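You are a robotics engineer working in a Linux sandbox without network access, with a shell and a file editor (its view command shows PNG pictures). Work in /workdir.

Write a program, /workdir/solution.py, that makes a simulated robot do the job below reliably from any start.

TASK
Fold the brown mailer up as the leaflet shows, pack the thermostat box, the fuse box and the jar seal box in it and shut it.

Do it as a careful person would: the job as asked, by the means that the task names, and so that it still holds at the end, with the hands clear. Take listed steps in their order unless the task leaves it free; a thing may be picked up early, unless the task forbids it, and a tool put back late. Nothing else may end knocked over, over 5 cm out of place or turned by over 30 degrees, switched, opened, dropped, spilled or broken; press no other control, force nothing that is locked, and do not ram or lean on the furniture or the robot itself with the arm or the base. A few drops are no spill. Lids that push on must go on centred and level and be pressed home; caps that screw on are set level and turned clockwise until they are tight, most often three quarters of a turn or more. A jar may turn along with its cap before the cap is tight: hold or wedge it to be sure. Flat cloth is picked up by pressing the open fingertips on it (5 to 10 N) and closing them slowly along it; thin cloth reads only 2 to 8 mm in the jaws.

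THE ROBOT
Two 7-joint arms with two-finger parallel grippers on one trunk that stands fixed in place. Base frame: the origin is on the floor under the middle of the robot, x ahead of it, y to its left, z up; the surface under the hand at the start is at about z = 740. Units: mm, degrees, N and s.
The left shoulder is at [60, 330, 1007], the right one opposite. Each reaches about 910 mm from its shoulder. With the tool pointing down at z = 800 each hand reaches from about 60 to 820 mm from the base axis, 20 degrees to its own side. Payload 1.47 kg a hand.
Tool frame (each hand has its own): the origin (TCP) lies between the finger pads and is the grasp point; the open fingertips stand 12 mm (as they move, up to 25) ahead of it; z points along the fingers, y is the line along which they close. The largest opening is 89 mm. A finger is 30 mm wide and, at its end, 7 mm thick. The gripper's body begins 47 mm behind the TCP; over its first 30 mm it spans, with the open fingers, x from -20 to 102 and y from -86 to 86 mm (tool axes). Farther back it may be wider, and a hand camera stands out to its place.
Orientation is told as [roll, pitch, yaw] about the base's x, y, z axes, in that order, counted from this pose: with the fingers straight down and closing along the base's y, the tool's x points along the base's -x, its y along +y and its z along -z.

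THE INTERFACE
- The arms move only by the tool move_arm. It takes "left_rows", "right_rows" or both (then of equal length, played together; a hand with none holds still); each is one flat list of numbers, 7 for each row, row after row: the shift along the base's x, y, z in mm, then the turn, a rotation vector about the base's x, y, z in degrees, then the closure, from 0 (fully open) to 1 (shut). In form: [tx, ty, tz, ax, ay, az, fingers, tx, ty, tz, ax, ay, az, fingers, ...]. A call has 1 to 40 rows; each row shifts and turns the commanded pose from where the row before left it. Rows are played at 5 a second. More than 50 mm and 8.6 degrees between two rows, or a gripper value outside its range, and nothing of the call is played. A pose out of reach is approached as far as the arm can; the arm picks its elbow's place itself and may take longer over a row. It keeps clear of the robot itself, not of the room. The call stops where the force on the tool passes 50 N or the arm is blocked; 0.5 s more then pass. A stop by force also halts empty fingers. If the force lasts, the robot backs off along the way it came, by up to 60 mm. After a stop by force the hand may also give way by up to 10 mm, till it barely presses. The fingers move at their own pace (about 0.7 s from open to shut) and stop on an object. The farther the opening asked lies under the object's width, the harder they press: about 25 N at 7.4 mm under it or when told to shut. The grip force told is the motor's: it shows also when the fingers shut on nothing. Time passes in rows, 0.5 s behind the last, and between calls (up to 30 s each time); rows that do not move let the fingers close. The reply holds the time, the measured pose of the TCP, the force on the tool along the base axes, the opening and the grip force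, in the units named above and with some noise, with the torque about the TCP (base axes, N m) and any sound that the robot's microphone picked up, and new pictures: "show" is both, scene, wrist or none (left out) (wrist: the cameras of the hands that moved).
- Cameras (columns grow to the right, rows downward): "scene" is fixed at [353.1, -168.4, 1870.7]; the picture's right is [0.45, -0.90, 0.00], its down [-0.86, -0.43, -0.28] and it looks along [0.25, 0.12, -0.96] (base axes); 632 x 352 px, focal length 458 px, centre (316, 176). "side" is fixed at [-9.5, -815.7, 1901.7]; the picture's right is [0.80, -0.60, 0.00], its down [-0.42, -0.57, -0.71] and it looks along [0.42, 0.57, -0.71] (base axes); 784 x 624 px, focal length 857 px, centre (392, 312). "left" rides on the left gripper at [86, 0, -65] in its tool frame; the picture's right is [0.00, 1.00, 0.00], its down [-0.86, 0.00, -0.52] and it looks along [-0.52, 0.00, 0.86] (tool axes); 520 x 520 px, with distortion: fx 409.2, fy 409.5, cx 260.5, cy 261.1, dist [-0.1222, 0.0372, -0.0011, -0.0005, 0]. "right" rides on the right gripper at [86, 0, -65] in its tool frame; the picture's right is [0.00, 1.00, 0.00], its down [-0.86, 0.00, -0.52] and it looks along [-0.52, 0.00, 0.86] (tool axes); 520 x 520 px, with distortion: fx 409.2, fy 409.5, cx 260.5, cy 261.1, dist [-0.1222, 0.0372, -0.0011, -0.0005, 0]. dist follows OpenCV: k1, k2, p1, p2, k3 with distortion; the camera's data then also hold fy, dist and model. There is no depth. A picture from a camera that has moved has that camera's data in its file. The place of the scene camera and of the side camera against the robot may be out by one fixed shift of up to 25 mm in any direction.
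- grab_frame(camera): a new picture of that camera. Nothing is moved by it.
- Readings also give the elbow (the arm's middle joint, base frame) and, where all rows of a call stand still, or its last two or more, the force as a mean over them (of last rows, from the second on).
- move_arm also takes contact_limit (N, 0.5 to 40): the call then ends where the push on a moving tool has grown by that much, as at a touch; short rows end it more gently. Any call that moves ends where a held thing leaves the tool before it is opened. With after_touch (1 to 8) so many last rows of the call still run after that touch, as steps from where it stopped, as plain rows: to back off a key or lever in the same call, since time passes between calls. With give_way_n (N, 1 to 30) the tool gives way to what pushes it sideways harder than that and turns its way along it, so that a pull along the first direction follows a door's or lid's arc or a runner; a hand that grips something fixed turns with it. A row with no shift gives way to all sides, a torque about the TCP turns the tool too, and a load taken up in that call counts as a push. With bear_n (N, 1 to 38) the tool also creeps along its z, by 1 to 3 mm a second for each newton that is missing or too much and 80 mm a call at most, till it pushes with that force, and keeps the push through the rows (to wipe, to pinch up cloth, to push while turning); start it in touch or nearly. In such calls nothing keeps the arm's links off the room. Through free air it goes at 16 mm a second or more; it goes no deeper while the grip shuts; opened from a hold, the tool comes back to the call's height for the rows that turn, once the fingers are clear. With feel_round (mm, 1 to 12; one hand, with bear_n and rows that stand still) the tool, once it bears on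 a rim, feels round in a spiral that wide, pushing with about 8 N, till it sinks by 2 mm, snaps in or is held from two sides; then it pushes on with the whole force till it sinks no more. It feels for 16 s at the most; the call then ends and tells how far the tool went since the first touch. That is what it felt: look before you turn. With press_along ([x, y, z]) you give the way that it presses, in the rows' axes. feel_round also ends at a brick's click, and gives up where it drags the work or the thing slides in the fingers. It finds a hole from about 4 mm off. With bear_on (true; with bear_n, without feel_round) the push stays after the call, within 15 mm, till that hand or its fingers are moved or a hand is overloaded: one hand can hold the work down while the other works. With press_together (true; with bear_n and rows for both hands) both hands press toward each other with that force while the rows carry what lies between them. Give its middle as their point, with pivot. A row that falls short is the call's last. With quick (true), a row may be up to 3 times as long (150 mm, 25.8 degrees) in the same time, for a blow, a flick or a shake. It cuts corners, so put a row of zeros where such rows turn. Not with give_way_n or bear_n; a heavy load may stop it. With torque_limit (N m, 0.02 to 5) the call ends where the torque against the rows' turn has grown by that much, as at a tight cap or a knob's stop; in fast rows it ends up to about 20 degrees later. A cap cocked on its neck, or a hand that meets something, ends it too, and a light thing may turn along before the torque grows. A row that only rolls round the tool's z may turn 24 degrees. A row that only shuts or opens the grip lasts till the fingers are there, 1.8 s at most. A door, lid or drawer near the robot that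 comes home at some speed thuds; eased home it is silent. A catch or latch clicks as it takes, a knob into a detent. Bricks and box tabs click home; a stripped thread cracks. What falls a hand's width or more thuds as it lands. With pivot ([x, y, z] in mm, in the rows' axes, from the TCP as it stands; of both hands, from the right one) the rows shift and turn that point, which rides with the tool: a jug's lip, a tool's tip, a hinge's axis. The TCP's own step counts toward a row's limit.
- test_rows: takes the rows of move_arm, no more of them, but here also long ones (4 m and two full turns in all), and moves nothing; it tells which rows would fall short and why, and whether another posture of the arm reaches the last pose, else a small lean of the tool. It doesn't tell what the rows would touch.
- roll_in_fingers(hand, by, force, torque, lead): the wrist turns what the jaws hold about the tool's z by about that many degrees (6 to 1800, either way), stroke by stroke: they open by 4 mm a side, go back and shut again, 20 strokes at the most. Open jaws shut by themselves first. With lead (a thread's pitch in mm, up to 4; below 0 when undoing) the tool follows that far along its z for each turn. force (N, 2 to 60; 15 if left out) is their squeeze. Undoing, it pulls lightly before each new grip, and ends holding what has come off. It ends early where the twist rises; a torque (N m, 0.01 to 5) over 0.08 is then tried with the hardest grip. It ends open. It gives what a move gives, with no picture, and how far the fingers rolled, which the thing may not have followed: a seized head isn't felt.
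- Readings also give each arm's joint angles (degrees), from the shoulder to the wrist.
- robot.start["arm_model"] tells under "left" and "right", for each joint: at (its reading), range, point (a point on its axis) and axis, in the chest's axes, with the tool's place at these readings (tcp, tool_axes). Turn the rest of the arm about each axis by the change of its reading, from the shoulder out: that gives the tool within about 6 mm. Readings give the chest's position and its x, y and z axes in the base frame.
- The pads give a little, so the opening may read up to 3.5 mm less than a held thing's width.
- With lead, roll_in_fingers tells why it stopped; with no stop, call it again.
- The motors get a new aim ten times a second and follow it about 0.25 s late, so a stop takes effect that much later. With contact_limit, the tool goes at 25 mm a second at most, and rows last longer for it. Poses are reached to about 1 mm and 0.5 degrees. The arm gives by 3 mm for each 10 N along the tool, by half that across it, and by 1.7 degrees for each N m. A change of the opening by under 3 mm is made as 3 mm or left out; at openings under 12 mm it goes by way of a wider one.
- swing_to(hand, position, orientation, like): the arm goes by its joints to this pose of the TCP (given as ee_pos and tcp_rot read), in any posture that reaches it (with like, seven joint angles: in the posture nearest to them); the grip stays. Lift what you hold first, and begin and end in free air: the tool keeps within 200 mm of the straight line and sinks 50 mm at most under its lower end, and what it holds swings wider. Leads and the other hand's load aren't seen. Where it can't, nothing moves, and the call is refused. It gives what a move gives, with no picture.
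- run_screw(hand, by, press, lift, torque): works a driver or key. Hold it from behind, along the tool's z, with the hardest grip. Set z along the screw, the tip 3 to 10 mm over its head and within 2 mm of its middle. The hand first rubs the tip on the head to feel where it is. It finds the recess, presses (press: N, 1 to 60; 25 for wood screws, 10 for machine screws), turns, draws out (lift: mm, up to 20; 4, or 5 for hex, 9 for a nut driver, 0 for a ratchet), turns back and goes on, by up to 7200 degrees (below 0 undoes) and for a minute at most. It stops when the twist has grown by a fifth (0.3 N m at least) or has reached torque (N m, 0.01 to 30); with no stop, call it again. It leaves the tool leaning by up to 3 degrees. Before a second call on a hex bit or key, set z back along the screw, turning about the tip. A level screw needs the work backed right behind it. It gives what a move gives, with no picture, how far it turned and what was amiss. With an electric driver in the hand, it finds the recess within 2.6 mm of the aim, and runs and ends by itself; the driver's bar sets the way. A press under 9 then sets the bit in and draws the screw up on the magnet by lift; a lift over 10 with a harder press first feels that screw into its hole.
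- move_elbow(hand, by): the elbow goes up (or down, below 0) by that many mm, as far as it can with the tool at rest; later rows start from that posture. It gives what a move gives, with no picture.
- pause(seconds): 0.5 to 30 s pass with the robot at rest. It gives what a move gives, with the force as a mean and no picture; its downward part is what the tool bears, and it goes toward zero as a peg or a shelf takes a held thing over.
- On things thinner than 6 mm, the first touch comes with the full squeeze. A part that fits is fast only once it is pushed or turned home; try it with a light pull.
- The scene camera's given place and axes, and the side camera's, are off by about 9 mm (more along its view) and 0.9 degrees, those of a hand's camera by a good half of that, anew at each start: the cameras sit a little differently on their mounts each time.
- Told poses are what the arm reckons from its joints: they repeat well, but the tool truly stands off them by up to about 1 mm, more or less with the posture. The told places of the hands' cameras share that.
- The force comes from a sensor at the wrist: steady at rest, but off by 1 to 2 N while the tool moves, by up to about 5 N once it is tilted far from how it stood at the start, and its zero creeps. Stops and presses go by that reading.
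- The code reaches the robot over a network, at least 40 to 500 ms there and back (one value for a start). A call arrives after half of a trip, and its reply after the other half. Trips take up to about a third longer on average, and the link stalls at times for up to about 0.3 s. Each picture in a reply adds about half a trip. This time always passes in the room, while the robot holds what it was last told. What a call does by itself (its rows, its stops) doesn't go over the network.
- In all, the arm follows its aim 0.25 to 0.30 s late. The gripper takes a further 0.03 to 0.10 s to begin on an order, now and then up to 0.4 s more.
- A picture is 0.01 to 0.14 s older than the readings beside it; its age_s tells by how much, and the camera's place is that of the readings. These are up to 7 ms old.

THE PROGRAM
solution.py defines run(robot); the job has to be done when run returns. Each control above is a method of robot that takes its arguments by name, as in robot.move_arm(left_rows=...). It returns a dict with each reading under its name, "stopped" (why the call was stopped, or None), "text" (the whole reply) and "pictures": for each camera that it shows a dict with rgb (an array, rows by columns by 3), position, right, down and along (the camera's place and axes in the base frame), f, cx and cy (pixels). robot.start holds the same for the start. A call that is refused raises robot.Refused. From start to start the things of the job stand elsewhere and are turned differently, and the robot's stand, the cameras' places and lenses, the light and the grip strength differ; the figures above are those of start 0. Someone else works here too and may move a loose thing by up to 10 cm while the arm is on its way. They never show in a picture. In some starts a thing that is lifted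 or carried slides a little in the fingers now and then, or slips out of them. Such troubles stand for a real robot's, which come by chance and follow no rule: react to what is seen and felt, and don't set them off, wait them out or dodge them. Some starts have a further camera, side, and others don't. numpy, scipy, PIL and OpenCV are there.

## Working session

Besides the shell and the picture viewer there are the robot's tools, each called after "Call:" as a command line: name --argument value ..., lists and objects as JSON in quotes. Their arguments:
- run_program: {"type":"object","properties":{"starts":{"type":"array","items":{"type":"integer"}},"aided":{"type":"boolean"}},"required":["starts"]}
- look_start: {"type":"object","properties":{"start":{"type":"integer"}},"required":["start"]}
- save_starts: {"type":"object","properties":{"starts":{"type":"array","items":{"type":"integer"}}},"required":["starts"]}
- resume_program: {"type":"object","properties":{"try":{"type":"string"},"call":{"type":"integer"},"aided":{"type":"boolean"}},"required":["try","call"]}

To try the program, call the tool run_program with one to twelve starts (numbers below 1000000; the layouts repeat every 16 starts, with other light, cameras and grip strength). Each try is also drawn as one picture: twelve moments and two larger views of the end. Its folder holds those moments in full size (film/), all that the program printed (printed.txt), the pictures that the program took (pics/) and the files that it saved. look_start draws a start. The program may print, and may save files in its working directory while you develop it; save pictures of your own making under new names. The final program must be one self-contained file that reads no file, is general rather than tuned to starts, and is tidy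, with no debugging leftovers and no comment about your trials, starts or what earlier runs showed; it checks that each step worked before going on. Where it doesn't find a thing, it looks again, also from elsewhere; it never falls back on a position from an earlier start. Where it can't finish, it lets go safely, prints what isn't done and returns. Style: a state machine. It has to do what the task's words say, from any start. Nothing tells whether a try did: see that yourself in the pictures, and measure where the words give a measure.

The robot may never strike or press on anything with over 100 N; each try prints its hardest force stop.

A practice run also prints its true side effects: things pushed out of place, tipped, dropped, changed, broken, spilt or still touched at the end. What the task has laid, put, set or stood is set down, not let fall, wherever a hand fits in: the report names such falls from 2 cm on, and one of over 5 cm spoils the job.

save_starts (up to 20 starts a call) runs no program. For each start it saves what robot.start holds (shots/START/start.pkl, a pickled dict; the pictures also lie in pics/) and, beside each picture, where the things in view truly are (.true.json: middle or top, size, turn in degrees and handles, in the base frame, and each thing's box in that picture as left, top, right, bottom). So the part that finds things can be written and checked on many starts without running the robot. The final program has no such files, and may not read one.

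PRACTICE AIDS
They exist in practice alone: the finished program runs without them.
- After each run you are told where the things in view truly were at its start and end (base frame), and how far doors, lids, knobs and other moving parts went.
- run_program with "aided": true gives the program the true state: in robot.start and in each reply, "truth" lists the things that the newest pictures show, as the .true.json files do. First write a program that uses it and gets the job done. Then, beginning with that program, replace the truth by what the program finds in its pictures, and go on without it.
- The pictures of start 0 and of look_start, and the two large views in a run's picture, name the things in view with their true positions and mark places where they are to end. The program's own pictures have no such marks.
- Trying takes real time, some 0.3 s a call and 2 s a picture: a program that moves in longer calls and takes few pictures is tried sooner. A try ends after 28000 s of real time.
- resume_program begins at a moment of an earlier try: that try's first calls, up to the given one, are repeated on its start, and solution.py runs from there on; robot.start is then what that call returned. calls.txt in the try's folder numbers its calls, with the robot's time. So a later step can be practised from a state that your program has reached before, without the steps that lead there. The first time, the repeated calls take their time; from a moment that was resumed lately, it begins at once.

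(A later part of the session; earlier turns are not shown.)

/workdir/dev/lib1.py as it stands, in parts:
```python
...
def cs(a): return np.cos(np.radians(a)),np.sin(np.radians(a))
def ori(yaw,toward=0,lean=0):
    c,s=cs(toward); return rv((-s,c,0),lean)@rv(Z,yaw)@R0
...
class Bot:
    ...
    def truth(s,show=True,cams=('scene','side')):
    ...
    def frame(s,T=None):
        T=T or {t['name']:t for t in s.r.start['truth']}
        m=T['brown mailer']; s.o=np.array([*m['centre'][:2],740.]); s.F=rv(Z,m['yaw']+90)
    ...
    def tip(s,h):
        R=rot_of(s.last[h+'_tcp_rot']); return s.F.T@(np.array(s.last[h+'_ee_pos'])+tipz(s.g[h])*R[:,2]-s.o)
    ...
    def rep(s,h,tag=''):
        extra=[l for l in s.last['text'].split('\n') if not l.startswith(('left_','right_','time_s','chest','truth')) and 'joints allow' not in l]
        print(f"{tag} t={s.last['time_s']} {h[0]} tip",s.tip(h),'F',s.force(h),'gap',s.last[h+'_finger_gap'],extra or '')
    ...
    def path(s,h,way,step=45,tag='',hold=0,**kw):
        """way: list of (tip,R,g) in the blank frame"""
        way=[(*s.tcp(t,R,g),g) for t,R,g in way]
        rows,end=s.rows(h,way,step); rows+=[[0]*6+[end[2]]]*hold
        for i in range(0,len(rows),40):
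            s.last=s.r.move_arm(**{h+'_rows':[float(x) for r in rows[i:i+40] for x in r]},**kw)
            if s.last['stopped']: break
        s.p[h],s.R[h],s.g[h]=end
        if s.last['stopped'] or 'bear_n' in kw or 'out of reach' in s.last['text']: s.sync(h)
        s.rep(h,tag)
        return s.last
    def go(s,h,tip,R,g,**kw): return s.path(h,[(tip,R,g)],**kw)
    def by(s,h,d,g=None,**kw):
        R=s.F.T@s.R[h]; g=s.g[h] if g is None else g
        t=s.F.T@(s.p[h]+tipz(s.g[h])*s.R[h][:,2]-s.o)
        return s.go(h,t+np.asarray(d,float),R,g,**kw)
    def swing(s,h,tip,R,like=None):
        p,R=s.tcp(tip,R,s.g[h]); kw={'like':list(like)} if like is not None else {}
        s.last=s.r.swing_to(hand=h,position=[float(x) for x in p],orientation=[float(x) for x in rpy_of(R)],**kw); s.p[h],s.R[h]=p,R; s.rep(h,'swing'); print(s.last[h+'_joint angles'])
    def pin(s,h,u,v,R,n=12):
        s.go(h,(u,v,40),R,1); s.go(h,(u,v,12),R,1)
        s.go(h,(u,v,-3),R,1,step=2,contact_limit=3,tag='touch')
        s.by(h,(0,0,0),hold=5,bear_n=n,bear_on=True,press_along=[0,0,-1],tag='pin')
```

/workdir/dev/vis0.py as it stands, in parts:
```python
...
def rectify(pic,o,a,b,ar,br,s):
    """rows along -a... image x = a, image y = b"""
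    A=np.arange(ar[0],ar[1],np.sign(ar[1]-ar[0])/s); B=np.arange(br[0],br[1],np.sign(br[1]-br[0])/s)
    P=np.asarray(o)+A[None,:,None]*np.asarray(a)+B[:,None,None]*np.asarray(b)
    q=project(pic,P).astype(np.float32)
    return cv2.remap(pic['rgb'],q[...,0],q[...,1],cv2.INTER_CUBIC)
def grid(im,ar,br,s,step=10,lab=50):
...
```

Call:
run_program --starts '[12]' --aided true

```text
start 12: the program ran to its end; ended at 143 s after 53 calls; force stops 0; side effects: parcel is still touched; picture: runs/006_start12/film.png
truly, at the start (base frame, mm): brown mailer middle [536.0, 133.0, 741.0], turned -89.0 degrees; thermostat box middle [552.0, -220.0, 758.0], turned 2.0 degrees; brown mailer inside top [540.0, 133.0, 743.0], turned -89.0 degrees; fuse box middle [554.0, -299.0, 758.0], turned 2.0 degrees; jar seal box middle [556.0, -379.0, 758.0], turned 2.0 degrees; brown mailer front wall middle [458.0, 131.0, 741.0], turned to -0.0 degrees (shut 90.0, open 0.0); brown mailer right front ear middle [461.0, 20.0, 741.0], turned to -0.0 degrees (shut 90.0, open 0.0); brown mailer right outer wall middle [538.0, 10.0, 741.0], turned to -0.0 degrees (shut 90.0, open 0.0); brown mailer right wall top middle [539.0, -22.0, 741.0], turned to -0.0 degrees (shut 90.0, open 0.0); brown mailer left front ear middle [457.0, 242.0, 741.0], turned to -0.0 degrees (shut 90.0, open 0.0); spares order board middle [554.0, -304.0, 745.0], turned 2.0 degrees; brown mailer right inner wall middle [539.0, -54.0, 741.0], turned to 0.0 degrees (shut 90.0, open 0.0); brown mailer back wall middle [614.0, 134.0, 741.0], turned to -0.0 degrees (shut 90.0, open 0.0); brown mailer right back ear middle [614.0, 23.0, 741.0], turned to 0.0 degrees (shut 90.0, open 0.0);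 brown mailer left outer wall middle [534.0, 255.0, 741.0], turned to -0.0 degrees (shut 90.0, open 0.0); brown mailer left wall top middle [533.0, 287.0, 741.0], turned to -0.0 degrees (shut 90.0, open 0.0)
truly, at the end (base frame, mm): brown mailer middle [515.0, 137.0, 741.0], turned -91.0 degrees; thermostat box middle [552.0, -220.0, 758.0], turned 2.0 degrees; brown mailer inside top [519.0, 137.0, 743.0], turned -91.0 degrees; fuse box middle [554.0, -299.0, 758.0], turned 2.0 degrees; jar seal box middle [556.0, -379.0, 758.0], turned 2.0 degrees; brown mailer right outer wall middle [514.0, 15.0, 742.0], turned to 0.5 degrees (shut 90.0, open 0.0); brown mailer right back ear middle [591.0, 25.0, 742.0], turned to 0.1 degrees (shut 90.0, open 0.0); brown mailer front wall middle [438.0, 138.0, 747.0], turned to 10.9 degrees (shut 90.0, open 0.0); brown mailer back wall middle [593.0, 137.0, 742.0], turned to 0.1 degrees (shut 90.0, open 0.0); brown mailer right wall top middle [514.0, -17.0, 742.0], turned to -0.0 degrees (shut 90.0, open 0.0); brown mailer right front ear middle [438.0, 27.0, 747.0], turned to -0.0 degrees (shut 90.0, open 0.0); brown mailer right inner wall middle [513.0, -49.0, 742.0], turned to -0.0 degrees (shut 90.0, open 0.0); brown mailer right lid wing middle [669.0, 33.0, 742.0], turned to 0.0 degrees (shut 90.0, open 0.0); brown mailer left front ear middle [441.0, 250.0, 747.0], turned to -0.0 degrees (shut 90.0, open 0.0); brown mailer lid middle [670.0, 136.0, 742.0], turned to 0.1 degrees (shut 90.0, open 0.0); brown mailer left back ear middle [593.0, 248.0, 742.0], turned to 0.0 degrees (shut 90.0, open 0.0)
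truly, parts that move: brown mailer front wall turns from 90 (shut) to 0 (open) degrees: -0 at the start, -0 to 28.5 on the way, 10.9 at the end; brown mailer right front ear turns from 90 (shut) to 0 (open) degrees: -0 at the start, -0 to -0 on the way, -0 at the end; brown mailer right outer wall turns from 90 (shut) to 0 (open) degrees: -0 at the start, -0 to 1.7 on the way, 0.5 at the end; brown mailer right wall top turns from 90 (shut) to 0 (open) degrees: -0 at the start, -0 to -0 on the way, -0 at the end; brown mailer left front ear turns from 90 (shut) to 0 (open) degrees: -0 at the start, -0 to -0 on the way, -0 at the end; brown mailer right inner wall turns from 90 (shut) to 0 (open) degrees: 0 at the start, 0 to 0 on the way, -0 at the end; brown mailer back wall turns from 90 (shut) to 0 (open) degrees: -0 at the start, -0 to 7.7 on the way, 0.1 at the end; brown mailer right back ear turns from 90 (shut) to 0 (open) degrees: 0 at the start, 0 to 0.1 on the way, 0.1 at the end
t hand): the force on the tool changed by as much as was asked; the commanded pose now lies on the row's line, as far along as the tool got"]
pin t=23.2 r tip [ 26.1 -59.3   5.7] F [-4.6 -3.3 15.4] gap 0.0 
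 t=25.3 l tip [-139.3   29.7   50.4] F [ 0.5 -0.1  0. ] gap 0.0 
 t=26.6 l tip [-134.5   30.2  -24.6] F [ 0.5 -0.1 -0.1] gap 0.0 
 t=29.5 l tip [-105.2   29.8  -23.5] F [ 0.9 -0.4 -0.1] gap 0.0 
to 10 t=32.0 l tip [-107.    29.3   -3. ] F [ 0.3 -0.2 -1.4] gap 0.0 
   TRUTH [[507.0, 133.0, 745.0] -85.0 t4] B=4 F=4 RO=1
back t=34.5 l tip [-106.8   30.4  -19.1] F [ 0.8 -0.5 -0.2] gap 0.0 
   TRUTH [[507.0, 133.0, 742.0] -85.0 t0] F=1 RO=1
to 20 t=37.7 l tip [-104.9   30.3    5. ] F [-1.3  0.7 -2.2] gap 0.0 
   TRUTH [[508.0, 133.0, 746.0] -86.0 t6] B=6 F=7 RO=1
back t=40.2 l tip [-106.3   30.   -19.1] F [ 0.9 -0.3 -0.1] gap 0.0 
   TRUTH [[508.0, 133.0, 742.0] -86.0 t0] F=1 RO=1
to 30 t=43.8 l tip [-102.7   31.2   11.9] F [-2.9  1.3 -2.4] gap 0.0 
   TRUTH [[510.0, 134.0, 747.0] -87.0 t7] B=7 F=10 RO=1
back t=46.8 l tip [-106.    29.6  -18.9] F [ 0.8 -0.5 -0.1] gap 0.0 
   TRUTH [[510.0, 134.0, 741.0] -87.0 t0] F=1 RO=1
to 45 t=51.0 l tip [-95.9  31.6  21.9] F [-4.5  1.5 -2.4] gap 0.0 
   TRUTH [[513.0, 136.0, 748.0] -88.0 t8] B=8 F=18 RO=2
back t=54.1 l tip [-105.    30.   -23.4] F [ 0.6 -0.6 -0.4] gap 0.0 
   TRUTH [[512.0, 136.0, 741.0] -88.0 t0] F=6 RO=1
to 60 t=59.1 l tip [-85.9  31.1  29. ] F [-3.4  0.3 -2.4] gap 0.0 
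   TRUTH [[517.0, 138.0, 748.0] -91.0 t7] B=7 F=28 RO=2
back t=62.5 l tip [-105.8   30.   -19.8] F [ 0.8 -0.5 -0.3] gap 0.0 
   TRUTH [[516.0, 138.0, 741.0] -90.0 t0] F=11 RO=1
to 90 t=68.5 l tip [-61.2  30.3  36.8] F [ 0.8 -0.5 -0.2] gap 0.0 
   TRUTH [[516.0, 138.0, 741.0] -90.0 t0] F=11 RO=1
back t=71.9 l tip [-104.    29.9    4.7] F [ 1.1 -0.4 -0.3] gap 0.0 
   TRUTH [[516.0, 138.0, 741.0] -90.0 t0] F=11 RO=1
to 110 t=77.4 l tip [-44.6  29.9  34.3] F [ 0.9 -0.4 -0.3] gap 0.0 
   TRUTH [[516.0, 138.0, 741.0] -91.0 t0] F=11 RO=1
back t=80.8 l tip [-95.6  29.9  18.9] F [ 1.  -0.5 -0.5] gap 0.0 
   TRUTH [[516.0, 138.0, 741.0] -91.0 t0] F=11 RO=1
to 130 t=86.3 l tip [-30.2  30.3  26.3] F [ 0.9 -0.7 -0.3] gap 0.0 
   TRUTH [[516.0, 138.0, 741.0] -91.0 t0] F=11 RO=1
back t=89.6 l tip [-83.2  30.   29.1] F [ 1.  -0.5 -0.4] gap 0.0 
   TRUTH [[516.0, 138.0, 741.0] -91.0 t0] F=11 RO=1
 t=91.0 l tip [-124.1   30.    29.8] F [ 0.9 -0.5 -0.6] gap 0.0 
   TRUTH [[515.0, 137.0, 741.0] -91.0 t0] F=11
   TRUTH [[515.0, 137.0, 741.0] -91.0 t0] F=11
```

```bash
cd /workdir; cat dev/lib1.py > solution.py; cat >> solution.py <<'EOF'
def run(robot):
    b=Bot(robot); b.frame()
    R=ori(0)
    b.go('left',(0,0,100),R,0); b.go('left',(0,0,10),R,0)
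    b.go('left',(0,0,-3),R,0,step=2,contact_limit=3,tag='touch')
    b.by('left',(0,0,0),hold=3,bear_n=8)
    t=b.tip('left')
    b.go('left',t+(-45,0,0),ori(0),0,step=4,bear_n=8,tag='drag')
    b.by('left',(0,0,100),g=0.7); T=b.truth(cams=('side',)); b.frame(T)
    def at(th,r,g):
        c,s=cs(th); return (np.array([-49-r*c,30,1.4+r*s]),ori(90,180,90-th),g)
    b.go('left',(-120,30,150),ori(90),0.7)
    b.go('left',(-160,30,100),ori(90,180,60),0.7)
    b.go('left',*at(0,90,0.7)); b.go('left',*at(0,33,0.7),step=10); b.go('left',*at(0,33,1),hold=3)
    now=0
    for th,rel in ((45,25),(70,40),(90,55),(110,70),(130,85),(145,100)):
        b.path('left',[at(a,33,1) for a in np.linspace(now,th,1+int((th-now)/6))],hold=4,tag=f'to {th}')
        print(b.F.T@np.array(b.last['left_moment'])*100)
        b.truth(cams=('side',))
        b.path('left',[at(a,33,1) for a in np.linspace(th,rel,1+int((th-rel)/6))],hold=3,tag=f'back {rel}')
        print(b.F.T@np.array(b.last['left_moment'])*100)
        b.go('left',*at(rel,33,0.4),hold=3)
        T=b.truth(cams=('side',))
        robot.pause(seconds=10)
        T=b.truth(cams=('side',)); now=T['brown mailer front wall']['now']
        b.go('left',*at(now,33,0.4));b.go('left',*at(now,33,1),hold=3)
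    b.go('left',*at(now,33,0.4),hold=3)
    b.go('left',*at(now,100,0.4))
    robot.pause(seconds=30); b.truth(cams=('side',))
    robot.pause(seconds=30); b.truth(cams=('side',))
EOF
```

```text
(no output)
```

Call:
run_program --starts '[12]' --aided true

```text
start 12: the program crashed; ended at 133 s after 55 calls; force stops 0; side effects: parcel on the floor; picture: runs/007_start12/film.png
truly, at the start (base frame, mm): brown mailer middle [536.0, 133.0, 741.0], turned -89.0 degrees; thermostat box middle [552.0, -220.0, 758.0], turned 2.0 degrees; brown mailer inside top [540.0, 133.0, 743.0], turned -89.0 degrees; fuse box middle [554.0, -299.0, 758.0], turned 2.0 degrees; jar seal box middle [556.0, -379.0, 758.0], turned 2.0 degrees; brown mailer front wall middle [458.0, 131.0, 741.0], turned to -0.0 degrees (shut 90.0, open 0.0); brown mailer right front ear middle [461.0, 20.0, 741.0], turned to -0.0 degrees (shut 90.0, open 0.0); brown mailer right outer wall middle [538.0, 10.0, 741.0], turned to -0.0 degrees (shut 90.0, open 0.0); brown mailer right wall top middle [539.0, -22.0, 741.0], turned to -0.0 degrees (shut 90.0, open 0.0); brown mailer left front ear middle [457.0, 242.0, 741.0], turned to -0.0 degrees (shut 90.0, open 0.0); spares order board middle [554.0, -304.0, 745.0], turned 2.0 degrees; brown mailer right inner wall middle [539.0, -54.0, 741.0], turned to 0.0 degrees (shut 90.0, open 0.0); brown mailer back wall middle [614.0, 134.0, 741.0], turned to -0.0 degrees (shut 90.0, open 0.0); brown mailer right back ear middle [614.0, 23.0, 741.0], turned to 0.0 degrees (shut 90.0, open 0.0); brown mailer left outer wall middle [534.0, 255.0, 741.0], turned to -0.0 degrees (shut 90.0, open 0.0); brown mailer left wall top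 middle [533.0, 287.0, 741.0], turned to -0.0 degrees (shut 90.0, open 0.0)
truly, at the end (base frame, mm): brown mailer middle [-481.0, 567.0, 2.0], turned 74.0 degrees; thermostat box middle [552.0, -220.0, 758.0], turned 2.0 degrees; fuse box middle [554.0, -299.0, 758.0], turned 2.0 degrees; jar seal box middle [556.0, -379.0, 758.0], turned 2.0 degrees; spares order board middle [554.0, -304.0, 745.0], turned 2.0 degrees; blue plug middle [580.0, -539.0, 746.0], turned 90.0 degrees
truly, parts that move: brown mailer front wall turns from 90 (shut) to 0 (open) degrees: -0 at the start, -2.4 to -0 on the way, -1.4 at the end; brown mailer right front ear turns from 90 (shut) to 0 (open) degrees: -0 at the start, -0 to 0.2 on the way, 0.2 at the end; brown mailer right outer wall turns from 90 (shut) to 0 (open) degrees: -0 at the start, -0 to -0 on the way, 0 at the end; brown mailer right wall top turns from 90 (shut) to 0 (open) degrees: -0 at the start, -0 to -0 on the way, 0 at the end; brown mailer left front ear turns from 90 (shut) to 0 (open) degrees: -0 at the start, -0 to -0 on the way, 0 at the end; brown mailer right inner wall turns from 90 (shut) to 0 (open) degrees: 0 at the start, 0 to 0 on the way, -0 at the end; brown mailer back wall turns from 90 (shut) to 0 (open) degrees: -0 at the start, -2.3 to -0 on the way, -1.5 at the end; brown mailer right back ear turns from 90 (shut) to 0 (open) degrees: 0 at the start, 0 to 0 on the way, 0 at the end
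 F [ 0.9 -0.5 -0.5] gap 53.1 
   TRUTH [[462.0, 131.0, 742.0] -88.0 t1] B=-1 F=-2
   TRUTH [[462.0, 131.0, 742.0] -88.0 t1] B=-1 F=-2
 t=87.4 l tip [-78.2  29.9   5.2] F [ 0.9 -0.  -2.2] gap 53.1 ["left hand out of reach, approached as far as the arm can: row 7 (row 7: the arm would meet the robot's body; short by 3.0 mm and 3.0 degrees)"]
 t=88.9 l tip [-75.3  29.7   4.8] F [ 0.9 -0.1 -2.1] gap 0.0 ["left hand out of reach, approached as far as the arm can: row 1 (row 1: the arm would meet the robot's body; short by 6.0 mm and 5.0 degrees)"]
to 110 t=89.9 l tip [-75.3  29.7   4.7] F [ 1.  -0.  -2.1] gap 0.0 ["left hand out of reach, approached as far as the arm can: row 1 (row 1: the arm would meet the robot's body; short by 6.0 mm and 5.0 degrees)"]
[ -1.5 -29.    1. ]
   TRUTH [[437.0, 130.0, 738.0] -88.0 t22] B=-2 F=-2
back 70 t=95.5 l tip [-60.   30.   32.2] F [ 0.4 -0.3  0.1] gap 0.0 
[4.1 5.9 2. ]
 t=97.0 l tip [-59.7  30.3  31.4] F [ 0.7 -0.5  0. ] gap 53.1 
   TRUTH [[435.0, 130.0, 741.0] -88.0 t2] B=-2 F=-1 LID=-1
   TRUTH [[435.0, 130.0, 741.0] -88.0 t2] B=-2 F=-1 LID=-1
 t=111.2 l tip [-77.   29.9   4.3] F [ 1.3  0.4 -1.5] gap 53.1 ["left hand out of reach, approached as far as the arm can: row 9 (row 9: the arm would meet the robot's body; short by 7.0 mm and 8.0 degrees)"]
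 t=112.7 l tip [-74.2  29.9   3.8] F [ 1.3  0.5 -1.6] gap 0.0 ["left hand out of reach, approached as far as the arm can: row 1 (row 1: the arm would meet the robot's body; short by 6.0 mm and 5.0 degrees)", 'heard: thud']
to 130 t=113.6 l tip [-74.2  29.9   3.8] F [ 1.4  0.5 -1.6] gap 0.0 ["left hand out of reach, approached as far as the arm can: row 1 (row 1: the arm would meet the robot's body; short by 5.0 mm and 5.0 degrees)"]
[ -2.3 -20.   -5. ]
   TRUTH [[-481.0, 567.0, 2.0] 74.0 t180] 
back 85 t=120.0 l tip [-51.8  29.7  34. ] F [0.4 0.4 0. ] gap 0.0 
[-6.9  6.1  0. ]
 t=121.7 l tip [-51.8  29.9  34.6] F [0.4 0.3 0.3] gap 53.1 
   TRUTH [[-481.0, 567.0, 2.0] 74.0 t180] 
   TRUTH [[-481.0, 567.0, 2.0] 74.0 t180] 
Traceback (most recent call last):
  File "solution.py", line 99, in run
    T=b.truth(cams=('side',)); now=T['brown mailer front wall']['now']
                                   ~^^^^^^^^^^^^^^^^^^^^^^^^^^^
KeyError: 'brown mailer front wall'
```

```bash
cd /workdir; python3 - <<'EOF'
s=open('dev/lib1.py').read()
s=s.replace("""        s.rep(h,tag)
        return s.last""","""        if tag or s.last['stopped'] or 'reach' in s.last['text'] or 'heard' in s.last['text']: s.rep(h,tag)
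        if 'out of reach' in s.last['text']: raise SystemExit('out of reach')
        return s.last""")
s=s.replace("extra=[l for l in","extra=[l[:150].replace('the force on the tool changed by as much as was asked; the commanded pose now lies on the row','touch')[:110] for l in")
open('dev/lib1.py','w').write(s)
EOF
cat dev/lib1.py > solution.py; cat >> solution.py <<'EOF'
def run(robot):
    b=Bot(robot); b.frame()
    R=ori(0)
    b.go('left',(0,0,100),R,0); b.go('left',(0,0,10),R,0)
    b.go('left',(0,0,-3),R,0,step=2,contact_limit=3)
    b.by('left',(0,0,0),hold=3,bear_n=8)
    t=b.tip('left')
    b.go('left',t+(-30,0,0),ori(0),0,step=4,bear_n=8)
    b.by('left',(0,0,100),g=1); T=b.truth(cams=('side',)); b.frame(T)
    R=ori(180,180,45)
    b.swing('left',(-120,60,150),R)
    Rr=ori(0,-70,25)
    b.go('right',(-20,-60,150),Rr,1)
    b.pin('right',-20,-60,Rr,15)
    def at(th,r=40):
        c,s=cs(th); E=np.array([-49-r*c-1.4*s,50,1.4+r*s-1.4*c]); return (E-15*R[:,0],R,1)
    b.go('left',(-140,50,50),R,1); b.go('left',(-135,50,-25),R,1); b.go('left',*at(-20),step=5)
    b.path('left',[at(a) for a in np.arange(-15,66,5)],hold=4,tag='to 65')
    b.truth(cams=('side',))
    b.by('left',(-50,0,0)); T=b.truth(cams=('side',)); b.frame(T); now=T['brown mailer front wall']['now']
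    b.by('right',(0,-100,150))
    def at(th,r,g):
        c,s=cs(th); return (np.array([-49-r*c,30,1.4+r*s]),ori(90,180,90-th),g)
    b.go('left',*at(now,100,0.6)); b.go('left',*at(now,33,0.6),step=10); b.go('left',*at(now,33,1),hold=3)
    for th,rel in ((70,45),(90,55),(110,70),(130,85),(145,100)):
        b.path('left',[at(a,33,1) for a in np.linspace(now,th,1+int((th-now)/6))],hold=4,tag=f'to {th}')
        print(b.F.T@np.array(b.last['left_moment'])*100)
        b.truth(cams=('side',))
        b.path('left',[at(a,33,1) for a in np.linspace(th,rel,1+int((th-rel)/6))],hold=3,tag=f'back {rel}')
        print(b.F.T@np.array(b.last['left_moment'])*100)
        b.go('left',*at(rel,33,0.5),hold=3)
        T=b.truth(cams=('side',))
        robot.pause(seconds=10)
        T=b.truth(cams=('side',)); now=T['brown mailer front wall']['now']; b.frame(T)
        b.go('left',*at(now,33,0.5));b.go('left',*at(now,33,1),hold=3)
    b.go('left',*at(now,33,0.5),hold=3)
    b.go('left',*at(now,100,0.5))
    robot.pause(seconds=30); b.truth(cams=('side',))
    robot.pause(seconds=30); b.truth(cams=('side',))
EOF
```

```text
(no output)
```

Call:
run_program --starts '[12]' --aided true

```text
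start 12: the program crashed; ended at 49 s after 25 calls; force stops 0; side effects: parcel front is still touched; picture: runs/008_start12/film.png
truly, at the start (base frame, mm): brown mailer middle [536.0, 133.0, 741.0], turned -89.0 degrees; thermostat box middle [552.0, -220.0, 758.0], turned 2.0 degrees; brown mailer inside top [540.0, 133.0, 743.0], turned -89.0 degrees; fuse box middle [554.0, -299.0, 758.0], turned 2.0 degrees; jar seal box middle [556.0, -379.0, 758.0], turned 2.0 degrees; brown mailer front wall middle [458.0, 131.0, 741.0], turned to -0.0 degrees (shut 90.0, open 0.0); brown mailer right front ear middle [461.0, 20.0, 741.0], turned to -0.0 degrees (shut 90.0, open 0.0); brown mailer right outer wall middle [538.0, 10.0, 741.0], turned to -0.0 degrees (shut 90.0, open 0.0); brown mailer right wall top middle [539.0, -22.0, 741.0], turned to -0.0 degrees (shut 90.0, open 0.0); brown mailer left front ear middle [457.0, 242.0, 741.0], turned to -0.0 degrees (shut 90.0, open 0.0); spares order board middle [554.0, -304.0, 745.0], turned 2.0 degrees; brown mailer right inner wall middle [539.0, -54.0, 741.0], turned to 0.0 degrees (shut 90.0, open 0.0); brown mailer back wall middle [614.0, 134.0, 741.0], turned to -0.0 degrees (shut 90.0, open 0.0); brown mailer right back ear middle [614.0, 23.0, 741.0], turned to 0.0 degrees (shut 90.0, open 0.0); brown mailer left outer wall middle [534.0, 255.0, 741.0], turned to -0.0 degrees (shut 90.0, open 0.0); brown mailer left wall top middle [533.0, 287.0, 741.0], turned to -0.0 degrees (shut 90.0, open 0.0)
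truly, at the end (base frame, mm): brown mailer middle [517.0, 132.0, 742.0], turned -93.0 degrees; thermostat box middle [552.0, -220.0, 758.0], turned 2.0 degrees; brown mailer inside top [521.0, 132.0, 743.0], turned -93.0 degrees; fuse box middle [554.0, -299.0, 758.0], turned 2.0 degrees; jar seal box middle [556.0, -379.0, 758.0], turned 2.0 degrees; brown mailer front wall middle [442.0, 135.0, 753.0], turned to 22.3 degrees (shut 90.0, open 0.0); brown mailer left front ear middle [448.0, 246.0, 753.0], turned to 0.0 degrees (shut 90.0, open 0.0); brown mailer left outer wall middle [523.0, 254.0, 742.0], turned to 0.0 degrees (shut 90.0, open 0.0); brown mailer right front ear middle [438.0, 24.0, 752.0], turned to 0.0 degrees (shut 90.0, open 0.0); brown mailer left wall top middle [524.0, 287.0, 742.0], turned to -0.0 degrees (shut 90.0, open 0.0); brown mailer right inner wall middle [509.0, -54.0, 742.0], turned to -0.0 degrees (shut 90.0, open 0.0); brown mailer right wall top middle [510.0, -23.0, 742.0], turned to -0.0 degrees (shut 90.0, open 0.0); brown mailer right outer wall middle [512.0, 10.0, 742.0], turned to 0.7 degrees (shut 90.0, open 0.0); brown mailer back wall middle [595.0, 129.0, 742.0], turned to 0.1 degrees (shut 90.0, open 0.0); brown mailer left inner wall middle [525.0, 318.0, 742.0], turned to -0.0 degrees (shut 90.0, open 0.0); brown mailer left back ear middle [599.0, 240.0, 742.0], turned to 0.0 degrees (shut 90.0, open 0.0)
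truly, parts that move: brown mailer front wall turns from 90 (shut) to 0 (open) degrees: -0 at the start, -0 to 48.6 on the way, 22.3 at the end; brown mailer right front ear turns from 90 (shut) to 0 (open) degrees: -0 at the start, -0 to -0 on the way, 0 at the end; brown mailer right outer wall turns from 90 (shut) to 0 (open) degrees: -0 at the start, -0 to 0.9 on the way, 0.7 at the end; brown mailer right wall top turns from 90 (shut) to 0 (open) degrees: -0 at the start, -0 to -0 on the way, -0 at the end; brown mailer left front ear turns from 90 (shut) to 0 (open) degrees: -0 at the start, -0 to -0 on the way, 0 at the end; brown mailer right inner wall turns from 90 (shut) to 0 (open) degrees: 0 at the start, 0 to 0 on the way, -0 at the end; brown mailer back wall turns from 90 (shut) to 0 (open) degrees: -0 at the start, -0 to 0.1 on the way, 0.1 at the end; brown mailer right back ear turns from 90 (shut) to 0 (open) degrees: 0 at the start, 0 to 1.1 on the way, 1.1 at the end
 t=5.8 l tip [ 0.5 -0.7  3.2] F [0.  0.4 0.6] gap 88.7 ["stopped in row 6 (left hand): touch's line, as far along as th"]
   TRUTH [[510.0, 132.0, 742.0] -89.0 t0] 
swing t=15.3 l tip [-119.4   59.   149.8] F [ 0.8 -0.4 -0.1] gap 0.0 
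[28.1, -15.4, 34.5, 163.4, 101.2, -31.7, -45.4]
touch t=21.7 r tip [-20.2 -59.6   7.2] F [ 0.6  0.1 -0.4] gap 0.0 ["stopped in row 5 (right hand): touch's line, as far along as t"]
pin t=23.7 r tip [-18.8 -58.3   5.6] F [-3.  -3.6 14.7] gap 0.0 
to 65 t=34.5 l tip [-79.   51.6  25.7] F [-2.3  1.8 -3.4] gap 0.0 
   TRUTH [[519.0, 134.0, 743.0] -93.0 t1] F=49 eRB=1 wR=1 RO=1
   TRUTH [[519.0, 134.0, 741.0] -93.0 t0] F=22 eRB=1 wR=1 RO=1
to 70 t=49.1 l tip [-80.4  29.9  14. ] F [ 0.8  0.2 -1.4] gap 2.9 ["left hand out of reach, approached as far as the arm can: row 2 (row 2: the arm would meet the robot's body; s"]
out of reach
```

```bash
cd /workdir; cat dev/lib1.py > solution.py; cat >> solution.py <<'EOF'
def run(robot):
    b=Bot(robot); b.frame()
    R=ori(0)
    b.go('left',(0,0,100),R,0); b.go('left',(0,0,10),R,0)
    b.go('left',(0,0,-3),R,0,step=2,contact_limit=3)
    b.by('left',(0,0,0),hold=3,bear_n=8)
    t=b.tip('left')
    b.go('left',t+(-55,0,0),ori(0),0,step=4,bear_n=8)
    b.by('left',(0,0,100),g=0.7); T=b.truth(cams=('side',)); b.frame(T)
    def at(th,r,g):
        c,s=cs(th); return (np.array([-49-r*c,0,1.4+r*s]),ori(90,180,90-th),g)
    b.go('left',(-120,0,150),ori(90),0.7)
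    b.go('left',(-130,0,60),ori(90,180,60),0.7)
    b.go('left',*at(0,75,0.7)); b.go('left',*at(0,35,0.7),step=10,tag='in'); b.go('left',*at(0,35,1),hold=3,tag='shut')
    now=0
    for th,rel in ((70,36),(90,48),(110,60),(130,72),(145,85)):
        b.path('left',[at(a,35,1) for a in np.linspace(now,th,1+int((th-now)/6))],hold=4,tag=f'to {th}')
        print(b.F.T@np.array(b.last['left_moment'])*100)
        b.truth(cams=('side',))
        b.path('left',[at(a,35,1) for a in np.linspace(th,rel,1+int((th-rel)/6))],hold=3,tag=f'back {rel}')
        print(b.F.T@np.array(b.last['left_moment'])*100)
        b.go('left',*at(rel,35,0.5),hold=3)
        T=b.truth(cams=('side',))
        robot.pause(seconds=10)
        T=b.truth(cams=('side',)); now=T['brown mailer front wall']['now']; b.frame(T)
        b.go('left',*at(now,35,0.5));b.go('left',*at(now,35,1),hold=3)
    b.go('left',*at(now,35,0.5),hold=3)
    b.go('left',*at(now,100,0.5))
    robot.pause(seconds=30); b.truth(cams=('side',))
    robot.pause(seconds=30); b.truth(cams=('side',))
EOF
```

```text
(no output)
```

Call:
run_program --starts '[13]' --aided true

```text
start 13: the program crashed; ended at 19 s after 10 calls; force stops 0; side effects: none; picture: runs/009_start13/film.png
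truly, at the start (base frame, mm): brown mailer middle [655.0, 239.0, 741.0], turned -91.0 degrees; thermostat box middle [724.0, -70.0, 758.0], turned -7.0 degrees; brown mailer inside top [659.0, 239.0, 743.0], turned -91.0 degrees; fuse box middle [715.0, -150.0, 758.0], turned -7.0 degrees; jar seal box middle [706.0, -229.0, 758.0], turned -7.0 degrees; brown mailer front wall middle [577.0, 241.0, 741.0], turned to 0.0 degrees (shut 90.0, open 0.0); brown mailer right front ear middle [575.0, 130.0, 741.0], turned to -0.0 degrees (shut 90.0, open 0.0); brown mailer left front ear middle [581.0, 352.0, 741.0], turned to -0.0 degrees (shut 90.0, open 0.0); brown mailer right outer wall middle [652.0, 117.0, 741.0], turned to -0.0 degrees (shut 90.0, open 0.0); brown mailer right wall top middle [651.0, 84.0, 741.0], turned to -0.0 degrees (shut 90.0, open 0.0); brown mailer left outer wall middle [658.0, 362.0, 741.0], turned to -0.0 degrees (shut 90.0, open 0.0); brown mailer right inner wall middle [650.0, 53.0, 741.0], turned to -0.0 degrees (shut 90.0, open 0.0); brown mailer left wall top middle [659.0, 394.0, 741.0], turned to -0.0 degrees (shut 90.0, open 0.0); brown mailer back wall middle [733.0, 237.0, 741.0], turned to -0.0 degrees (shut 90.0, open 0.0); yellow plug middle [680.0, -566.0, 746.0], turned 90.0 degrees; brown mailer right back ear middle [728.0, 126.0, 741.0], turned to 0.0 degrees (shut 90.0, open 0.0)
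truly, at the end (base frame, mm): brown mailer middle [603.0, 240.0, 742.0], turned -91.0 degrees; thermostat box middle [724.0, -70.0, 758.0], turned -7.0 degrees; brown mailer inside top [607.0, 239.0, 743.0], turned -91.0 degrees; fuse box middle [715.0, -150.0, 758.0], turned -7.0 degrees; jar seal box middle [706.0, -229.0, 758.0], turned -7.0 degrees; brown mailer front wall middle [525.0, 241.0, 742.0], turned to 0.0 degrees (shut 90.0, open 0.0); brown mailer left front ear middle [529.0, 352.0, 742.0], turned to 0.0 degrees (shut 90.0, open 0.0); brown mailer right front ear middle [524.0, 130.0, 742.0], turned to 0.0 degrees (shut 90.0, open 0.0); brown mailer left outer wall middle [606.0, 362.0, 742.0], turned to 0.0 degrees (shut 90.0, open 0.0); brown mailer right outer wall middle [600.0, 117.0, 742.0], turned to 0.0 degrees (shut 90.0, open 0.0); brown mailer left wall top middle [606.0, 394.0, 742.0], turned to -0.0 degrees (shut 90.0, open 0.0); brown mailer right wall top middle [599.0, 85.0, 742.0], turned to -0.0 degrees (shut 90.0, open 0.0); brown mailer back wall middle [681.0, 238.0, 741.0], turned to 0.0 degrees (shut 90.0, open 0.0); brown mailer left inner wall middle [607.0, 426.0, 742.0], turned to -0.0 degrees (shut 90.0, open 0.0); brown mailer right inner wall middle [599.0, 53.0, 742.0], turned to -0.0 degrees (shut 90.0, open 0.0); brown mailer left back ear middle [682.0, 349.0, 742.0], turned to 0.0 degrees (shut 90.0, open 0.0)
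truly, parts that move: brown mailer front wall turns from 90 (shut) to 0 (open) degrees: 0 at the start, 0 to 0 on the way, 0 at the end; brown mailer right front ear turns from 90 (shut) to 0 (open) degrees: -0 at the start, -0 to -0 on the way, 0 at the end; brown mailer left front ear turns from 90 (shut) to 0 (open) degrees: -0 at the start, -0 to -0 on the way, 0 at the end; brown mailer right outer wall turns from 90 (shut) to 0 (open) degrees: -0 at the start, -0 to -0 on the way, 0 at the end; brown mailer right wall top turns from 90 (shut) to 0 (open) degrees: -0 at the start, -0 to -0 on the way, -0 at the end; brown mailer left outer wall turns from 90 (shut) to 0 (open) degrees: -0 at the start, -0 to -0 on the way, 0 at the end; brown mailer right inner wall turns from 90 (shut) to 0 (open) degrees: -0 at the start, -0 to -0 on the way, -0 at the end; brown mailer left wall top turns from 90 (shut) to 0 (open) degrees: -0 at the start, -0 to -0 on the way, -0 at the end
 t=5.1 l tip [0.1 0.2 3. ] F [-0.1  0.4  0.4] gap 88.7 ["stopped in row 6 (left hand): touch's line, as far along as th"]
   TRUTH [[603.0, 240.0, 742.0] -91.0 t0] 
 t=18.7 l tip [-133.1    0.9   48.1] F [-0.   0.3 -0.3] gap 26.4 ['left hand out of reach, approached as far as the arm can: row 1 (row 1: joint 1, 6 at its end (1 is at the sho']
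out of reach
```

```bash
cd /workdir; cat dev/lib1.py > solution.py; cat >> solution.py <<'EOF'
def run(robot):
    b=Bot(robot); b.frame()
    R=ori(0)
    b.go('left',(0,0,100),R,0); b.go('left',(0,0,10),R,0)
    b.go('left',(0,0,-3),R,0,step=2,contact_limit=3)
    b.by('left',(0,0,0),hold=3,bear_n=8)
    t=b.tip('left')
    b.go('left',t+(-22,0,0),ori(0),0,step=4,bear_n=8)
    b.by('left',(0,0,100),g=1); T=b.truth(cams=('side',)); b.frame(T)
    R=ori(180,180,35)
    b.go('left',(-100,60,150),ori(90),1)
    b.go('left',(-100,60,150),ori(180),1)
    b.go('left',(-120,60,150),R,1,tag='pre'); print(b.last['left_joint angles'])
    Rr=ori(0,-70,25)
    b.go('right',(-15,-60,150),Rr,1)
    b.pin('right',-15,-60,Rr,30)
    def at(th,r=44):
        c,s=cs(th); E=np.array([-49-r*c-1.4*s,50,1.4+r*s-1.4*c]); return (E-15*R[:,0],R,1)
    b.go('left',(-140,50,50),R,1); b.go('left',(-135,50,-25),R,1); b.go('left',*at(-20,48),step=5)
    b.path('left',[at(a,48 if a<20 else 44) for a in np.arange(-15,96,5)],hold=4,tag='to 95')
    b.truth(cams=('side',))
    b.by('left',(-70,0,10)); T=b.truth(cams=('side',)); b.frame(T); now=T['brown mailer front wall']['now']
    b.by('right',(0,-100,150))
    def at(th,r,g):
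        c,s=cs(th); return (np.array([-49-r*c,30,1.4+r*s]),ori(90,180,90-th),g)
    b.go('left',*at(now,90,0.6),tag='pre'); print(b.last['left_joint angles']); b.go('left',*at(now,33,0.6),step=10); b.go('left',*at(now,33,1),hold=3)
    for th,rel in ((90,50),(110,60),(130,72),(145,85)):
        b.path('left',[at(a,33,1) for a in np.linspace(now,th,1+int((th-now)/6))],hold=4,tag=f'to {th}')
        print(b.F.T@np.array(b.last['left_moment'])*100)
        b.truth(cams=('side',))
        b.path('left',[at(a,33,1) for a in np.linspace(th,rel,1+int((th-rel)/6))],hold=3,tag=f'back {rel}')
        print(b.F.T@np.array(b.last['left_moment'])*100)
        b.go('left',*at(rel,33,0.5),hold=3)
        T=b.truth(cams=('side',))
        robot.pause(seconds=10)
        T=b.truth(cams=('side',)); now=T['brown mailer front wall']['now']; b.frame(T)
        b.go('left',*at(now,33,0.5));b.go('left',*at(now,33,1),hold=3)
    b.go('left',*at(now,33,0.5),hold=3)
    b.go('left',*at(now,100,0.5))
    robot.pause(seconds=30); b.truth(cams=('side',))
    robot.pause(seconds=30); b.truth(cams=('side',))
EOF
```

```text
(no output)
```

Call:
run_program --starts '[12]' --aided true

```text
start 12: the program ran to its end; ended at 213 s after 68 calls; force stops 0; side effects: none; picture: runs/010_start12/film.png
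truly, at the start (base frame, mm): brown mailer middle [536.0, 133.0, 741.0], turned -89.0 degrees; thermostat box middle [552.0, -220.0, 758.0], turned 2.0 degrees; brown mailer inside top [540.0, 133.0, 743.0], turned -89.0 degrees; fuse box middle [554.0, -299.0, 758.0], turned 2.0 degrees; jar seal box middle [556.0, -379.0, 758.0], turned 2.0 degrees; brown mailer front wall middle [458.0, 131.0, 741.0], turned to -0.0 degrees (shut 90.0, open 0.0); brown mailer right front ear middle [461.0, 20.0, 741.0], turned to -0.0 degrees (shut 90.0, open 0.0); brown mailer right outer wall middle [538.0, 10.0, 741.0], turned to -0.0 degrees (shut 90.0, open 0.0); brown mailer right wall top middle [539.0, -22.0, 741.0], turned to -0.0 degrees (shut 90.0, open 0.0); brown mailer left front ear middle [457.0, 242.0, 741.0], turned to -0.0 degrees (shut 90.0, open 0.0); spares order board middle [554.0, -304.0, 745.0], turned 2.0 degrees; brown mailer right inner wall middle [539.0, -54.0, 741.0], turned to 0.0 degrees (shut 90.0, open 0.0); brown mailer back wall middle [614.0, 134.0, 741.0], turned to -0.0 degrees (shut 90.0, open 0.0); brown mailer right back ear middle [614.0, 23.0, 741.0], turned to 0.0 degrees (shut 90.0, open 0.0); brown mailer left outer wall middle [534.0, 255.0, 741.0], turned to -0.0 degrees (shut 90.0, open 0.0); brown mailer left wall top middle [533.0, 287.0, 741.0], turned to -0.0 degrees (shut 90.0, open 0.0)
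truly, at the end (base frame, mm): brown mailer middle [498.0, 125.0, 742.0], turned -96.0 degrees; thermostat box middle [552.0, -220.0, 758.0], turned 2.0 degrees; brown mailer inside top [502.0, 124.0, 743.0], turned -96.0 degrees; fuse box middle [554.0, -299.0, 758.0], turned 2.0 degrees; jar seal box middle [556.0, -379.0, 758.0], turned 2.0 degrees; brown mailer front wall middle [444.0, 131.0, 770.0], turned to 79.7 degrees (shut 90.0, open 0.0); brown mailer left front ear middle [456.0, 241.0, 768.0], turned to -2.1 degrees (shut 90.0, open 0.0); brown mailer right wall top middle [481.0, -29.0, 742.0], turned to 0.0 degrees (shut 90.0, open 0.0); brown mailer right front ear middle [432.0, 20.0, 768.0], turned to -2.1 degrees (shut 90.0, open 0.0); brown mailer right inner wall middle [478.0, -60.0, 742.0], turned to 0.0 degrees (shut 90.0, open 0.0); brown mailer right outer wall middle [485.0, 3.0, 742.0], turned to 0.0 degrees (shut 90.0, open 0.0); brown mailer left outer wall middle [511.0, 247.0, 742.0], turned to 0.0 degrees (shut 90.0, open 0.0); brown mailer right back ear middle [562.0, 6.0, 742.0], turned to 0.3 degrees (shut 90.0, open 0.0); brown mailer left wall top middle [515.0, 279.0, 742.0], turned to 0.0 degrees (shut 90.0, open 0.0); brown mailer back wall middle [576.0, 116.0, 741.0], turned to 0.0 degrees (shut 90.0, open 0.0); brown mailer left back ear middle [586.0, 227.0, 742.0], turned to 0.2 degrees (shut 90.0, open 0.0)
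truly, parts that move: brown mailer front wall turns from 90 (shut) to 0 (open) degrees: -0 at the start, -0 to 143.3 on the way, 79.7 at the end; brown mailer right front ear turns from 90 (shut) to 0 (open) degrees: -0 at the start, -12.9 to -0 on the way, -2.1 at the end; brown mailer right outer wall turns from 90 (shut) to 0 (open) degrees: -0 at the start, -0 to 0.2 on the way, 0 at the end; brown mailer right wall top turns from 90 (shut) to 0 (open) degrees: -0 at the start, -0 to -0 on the way, 0 at the end; brown mailer left front ear turns from 90 (shut) to 0 (open) degrees: -0 at the start, -12.9 to -0 on the way, -2.1 at the end; brown mailer right inner wall turns from 90 (shut) to 0 (open) degrees: 0 at the start, 0 to 0 on the way, 0 at the end; brown mailer back wall turns from 90 (shut) to 0 (open) degrees: -0 at the start, -0 to 0.2 on the way, 0 at the end; brown mailer right back ear turns from 90 (shut) to 0 (open) degrees: 0 at the start, 0 to 0.3 on the way, 0.3 at the end
 t=5.8 l tip [ 0.5 -0.7  3.2] F [0.  0.4 0.6] gap 88.7 ["stopped in row 6 (left hand): touch's line, as far along as th"]
   TRUTH [[517.0, 132.0, 742.0] -89.0 t0] 
pre t=20.0 l tip [-123.8   61.3  143.6] F [ 0.6 -0.1 -0.1] gap 0.0 
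[6.9, -40.2, 27.3, 174.0, -7.8, 12.6, 41.0]
touch t=26.5 r tip [-15.  -60.3   7.5] F [ 0.7  0.7 -0.3] gap 0.0 ["stopped in row 4 (right hand): touch's line, as far along as t"]
pin t=28.5 r tip [-12.1 -57.3   5.3] F [-6.3 -8.4 30.6] gap 0.0 
to 95 t=41.8 l tip [-66.   51.6  30.5] F [-4.7 -0.4 -0.1] gap 0.0 
   TRUTH [[530.0, 138.0, 741.0] -94.0 t0] F=62
   TRUTH [[530.0, 138.0, 741.0] -94.0 t0] F=30
pre t=48.8 l tip [-131.5   30.9   41.9] F [ 0.9  0.2 -0.9] gap 36.0 
[20.7, -1.8, 19.7, 169.3, -138.8, 49.4, 80.8]
to 90 t=56.7 l tip [-53.3  31.   29.6] F [-0.5  0.3  2.8] gap 2.9 
[-41.3 -10.9 -12. ]
   TRUTH [[525.0, 123.0, 742.0] -94.0 t0] F=90
back 50 t=60.2 l tip [-74.7  31.7  22.8] F [0.2 0.3 4.6] gap 2.9 
[20.7 -9.6 10. ]
   TRUTH [[521.0, 124.0, 742.0] -94.0 t0] F=47
   TRUTH [[521.0, 124.0, 742.0] -94.0 t0] F=47
to 110 t=79.8 l tip [-41.4  30.9  30.7] F [-1.9  1.1  8. ] gap 2.9 
[-2.4  5.8  4. ]
   TRUTH [[517.0, 125.0, 741.0] -94.0 t0] F=110
back 60 t=83.5 l tip [-69.2  30.   28.3] F [-0.7  0.3  7.1] gap 2.9 
[-19.6  -6.4 -13. ]
   TRUTH [[517.0, 124.0, 742.0] -94.0 t0] F=58
   TRUTH [[517.0, 124.0, 742.0] -94.0 t0] F=58
to 130 t=103.4 l tip [-33.4  30.5  23.4] F [-1.4  3.   4. ] gap 3.2 
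[-15.9  11.9  23. ]
   TRUTH [[514.0, 125.0, 741.0] -94.0 t0] F=130
back 72 t=107.2 l tip [-64.7  31.   28.7] F [-1.   0.5  4.1] gap 2.9 
[2.7 4.2 4. ]
   TRUTH [[510.0, 125.0, 742.0] -95.0 t0] F=70
   TRUTH [[510.0, 125.0, 742.0] -95.0 t0] F=70
to 145 t=127.4 l tip [-24.3  30.   18.8] F [2.4 2.5 5.6] gap 3.2 
[ -3.  -23.3  26. ]
   TRUTH [[512.0, 125.0, 742.0] -95.0 t0] F=143 eLF=-13 eRF=-13
back 85 t=131.4 l tip [-56.9  30.4  29.3] F [-0.9  0.6  5. ] gap 2.9 
[-17.5  16.5  -6. ]
   TRUTH [[504.0, 125.0, 742.0] -96.0 t0] F=80 eLF=-2 eRF=-2
   TRUTH [[504.0, 125.0, 742.0] -96.0 t0] F=80 eLF=-2 eRF=-2
   TRUTH [[498.0, 125.0, 742.0] -96.0 t0] F=80 eLF=-2 eRF=-2
   TRUTH [[498.0, 125.0, 742.0] -96.0 t0] F=80 eLF=-2 eRF=-2
```

```bash
cd /workdir; head -20 $(ls -d runs/* | tail -1)/printed.txt
```

```text
 t=5.8 l tip [ 0.5 -0.7  3.2] F [0.  0.4 0.6] gap 88.7 ["stopped in row 6 (left hand): touch's line, as far along as th"]
   TRUTH [[517.0, 132.0, 742.0] -89.0 t0] 
pre t=20.0 l tip [-123.8   61.3  143.6] F [ 0.6 -0.1 -0.1] gap 0.0 
[6.9, -40.2, 27.3, 174.0, -7.8, 12.6, 41.0]
touch t=26.5 r tip [-15.  -60.3   7.5] F [ 0.7  0.7 -0.3] gap 0.0 ["stopped in row 4 (right hand): touch's line, as far along as t"]
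pin t=28.5 r tip [-12.1 -57.3   5.3] F [-6.3 -8.4 30.6] gap 0.0 
to 95 t=41.8 l tip [-66.   51.6  30.5] F [-4.7 -0.4 -0.1] gap 0.0 
   TRUTH [[530.0, 138.0, 741.0] -94.0 t0] F=62
   TRUTH [[530.0, 138.0, 741.0] -94.0 t0] F=30
pre t=48.8 l tip [-131.5   30.9   41.9] F [ 0.9  0.2 -0.9] gap 36.0 
[20.7, -1.8, 19.7, 169.3, -138.8, 49.4, 80.8]
to 90 t=56.7 l tip [-53.3  31.   29.6] F [-0.5  0.3  2.8] gap 2.9 
[-41.3 -10.9 -12. ]
   TRUTH [[525.0, 123.0, 742.0] -94.0 t0] F=90
back 50 t=60.2 l tip [-74.7  31.7  22.8] F [0.2 0.3 4.6] gap 2.9 
[20.7 -9.6 10. ]
   TRUTH [[521.0, 124.0, 742.0] -94.0 t0] F=47
   TRUTH [[521.0, 124.0, 742.0] -94.0 t0] F=47
to 110 t=79.8 l tip [-41.4  30.9  30.7] F [-1.9  1.1  8. ] gap 2.9 
[-2.4  5.8  4. ]
```

```bash
cd /workdir
python3 -c "
import sys; sys.path.insert(0,'dev')
from vis0 import *
import pickle
ims=[]
for i in range(16):
    s=pickle.load(open(f'shots/{i}/start.pkl','rb'))
    im=rectify(s['pictures']['scene'],[0,0,742],[0,1,0],[1,0,0],(600,-450),(1050,350),0.38)
    im=grid(im,(600,-450),(1050,350),0.38,100,200)
    for r,c in ((720,(255,0,0)),(810,(255,0,255))): cv2.circle(im,(int(930*.38),int(990*.38)),int(r*.38),c,1)
    cv2.putText(im,str(i),(360,255),0,0.7,(255,255,0),2)
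    ims.append(im)
cv2.imwrite('v/a.png',np.vstack([np.hstack(ims[4*j:4*j+4]) for j in range(4)])[:,:,::-1])
"
```

```text
(no output)
```

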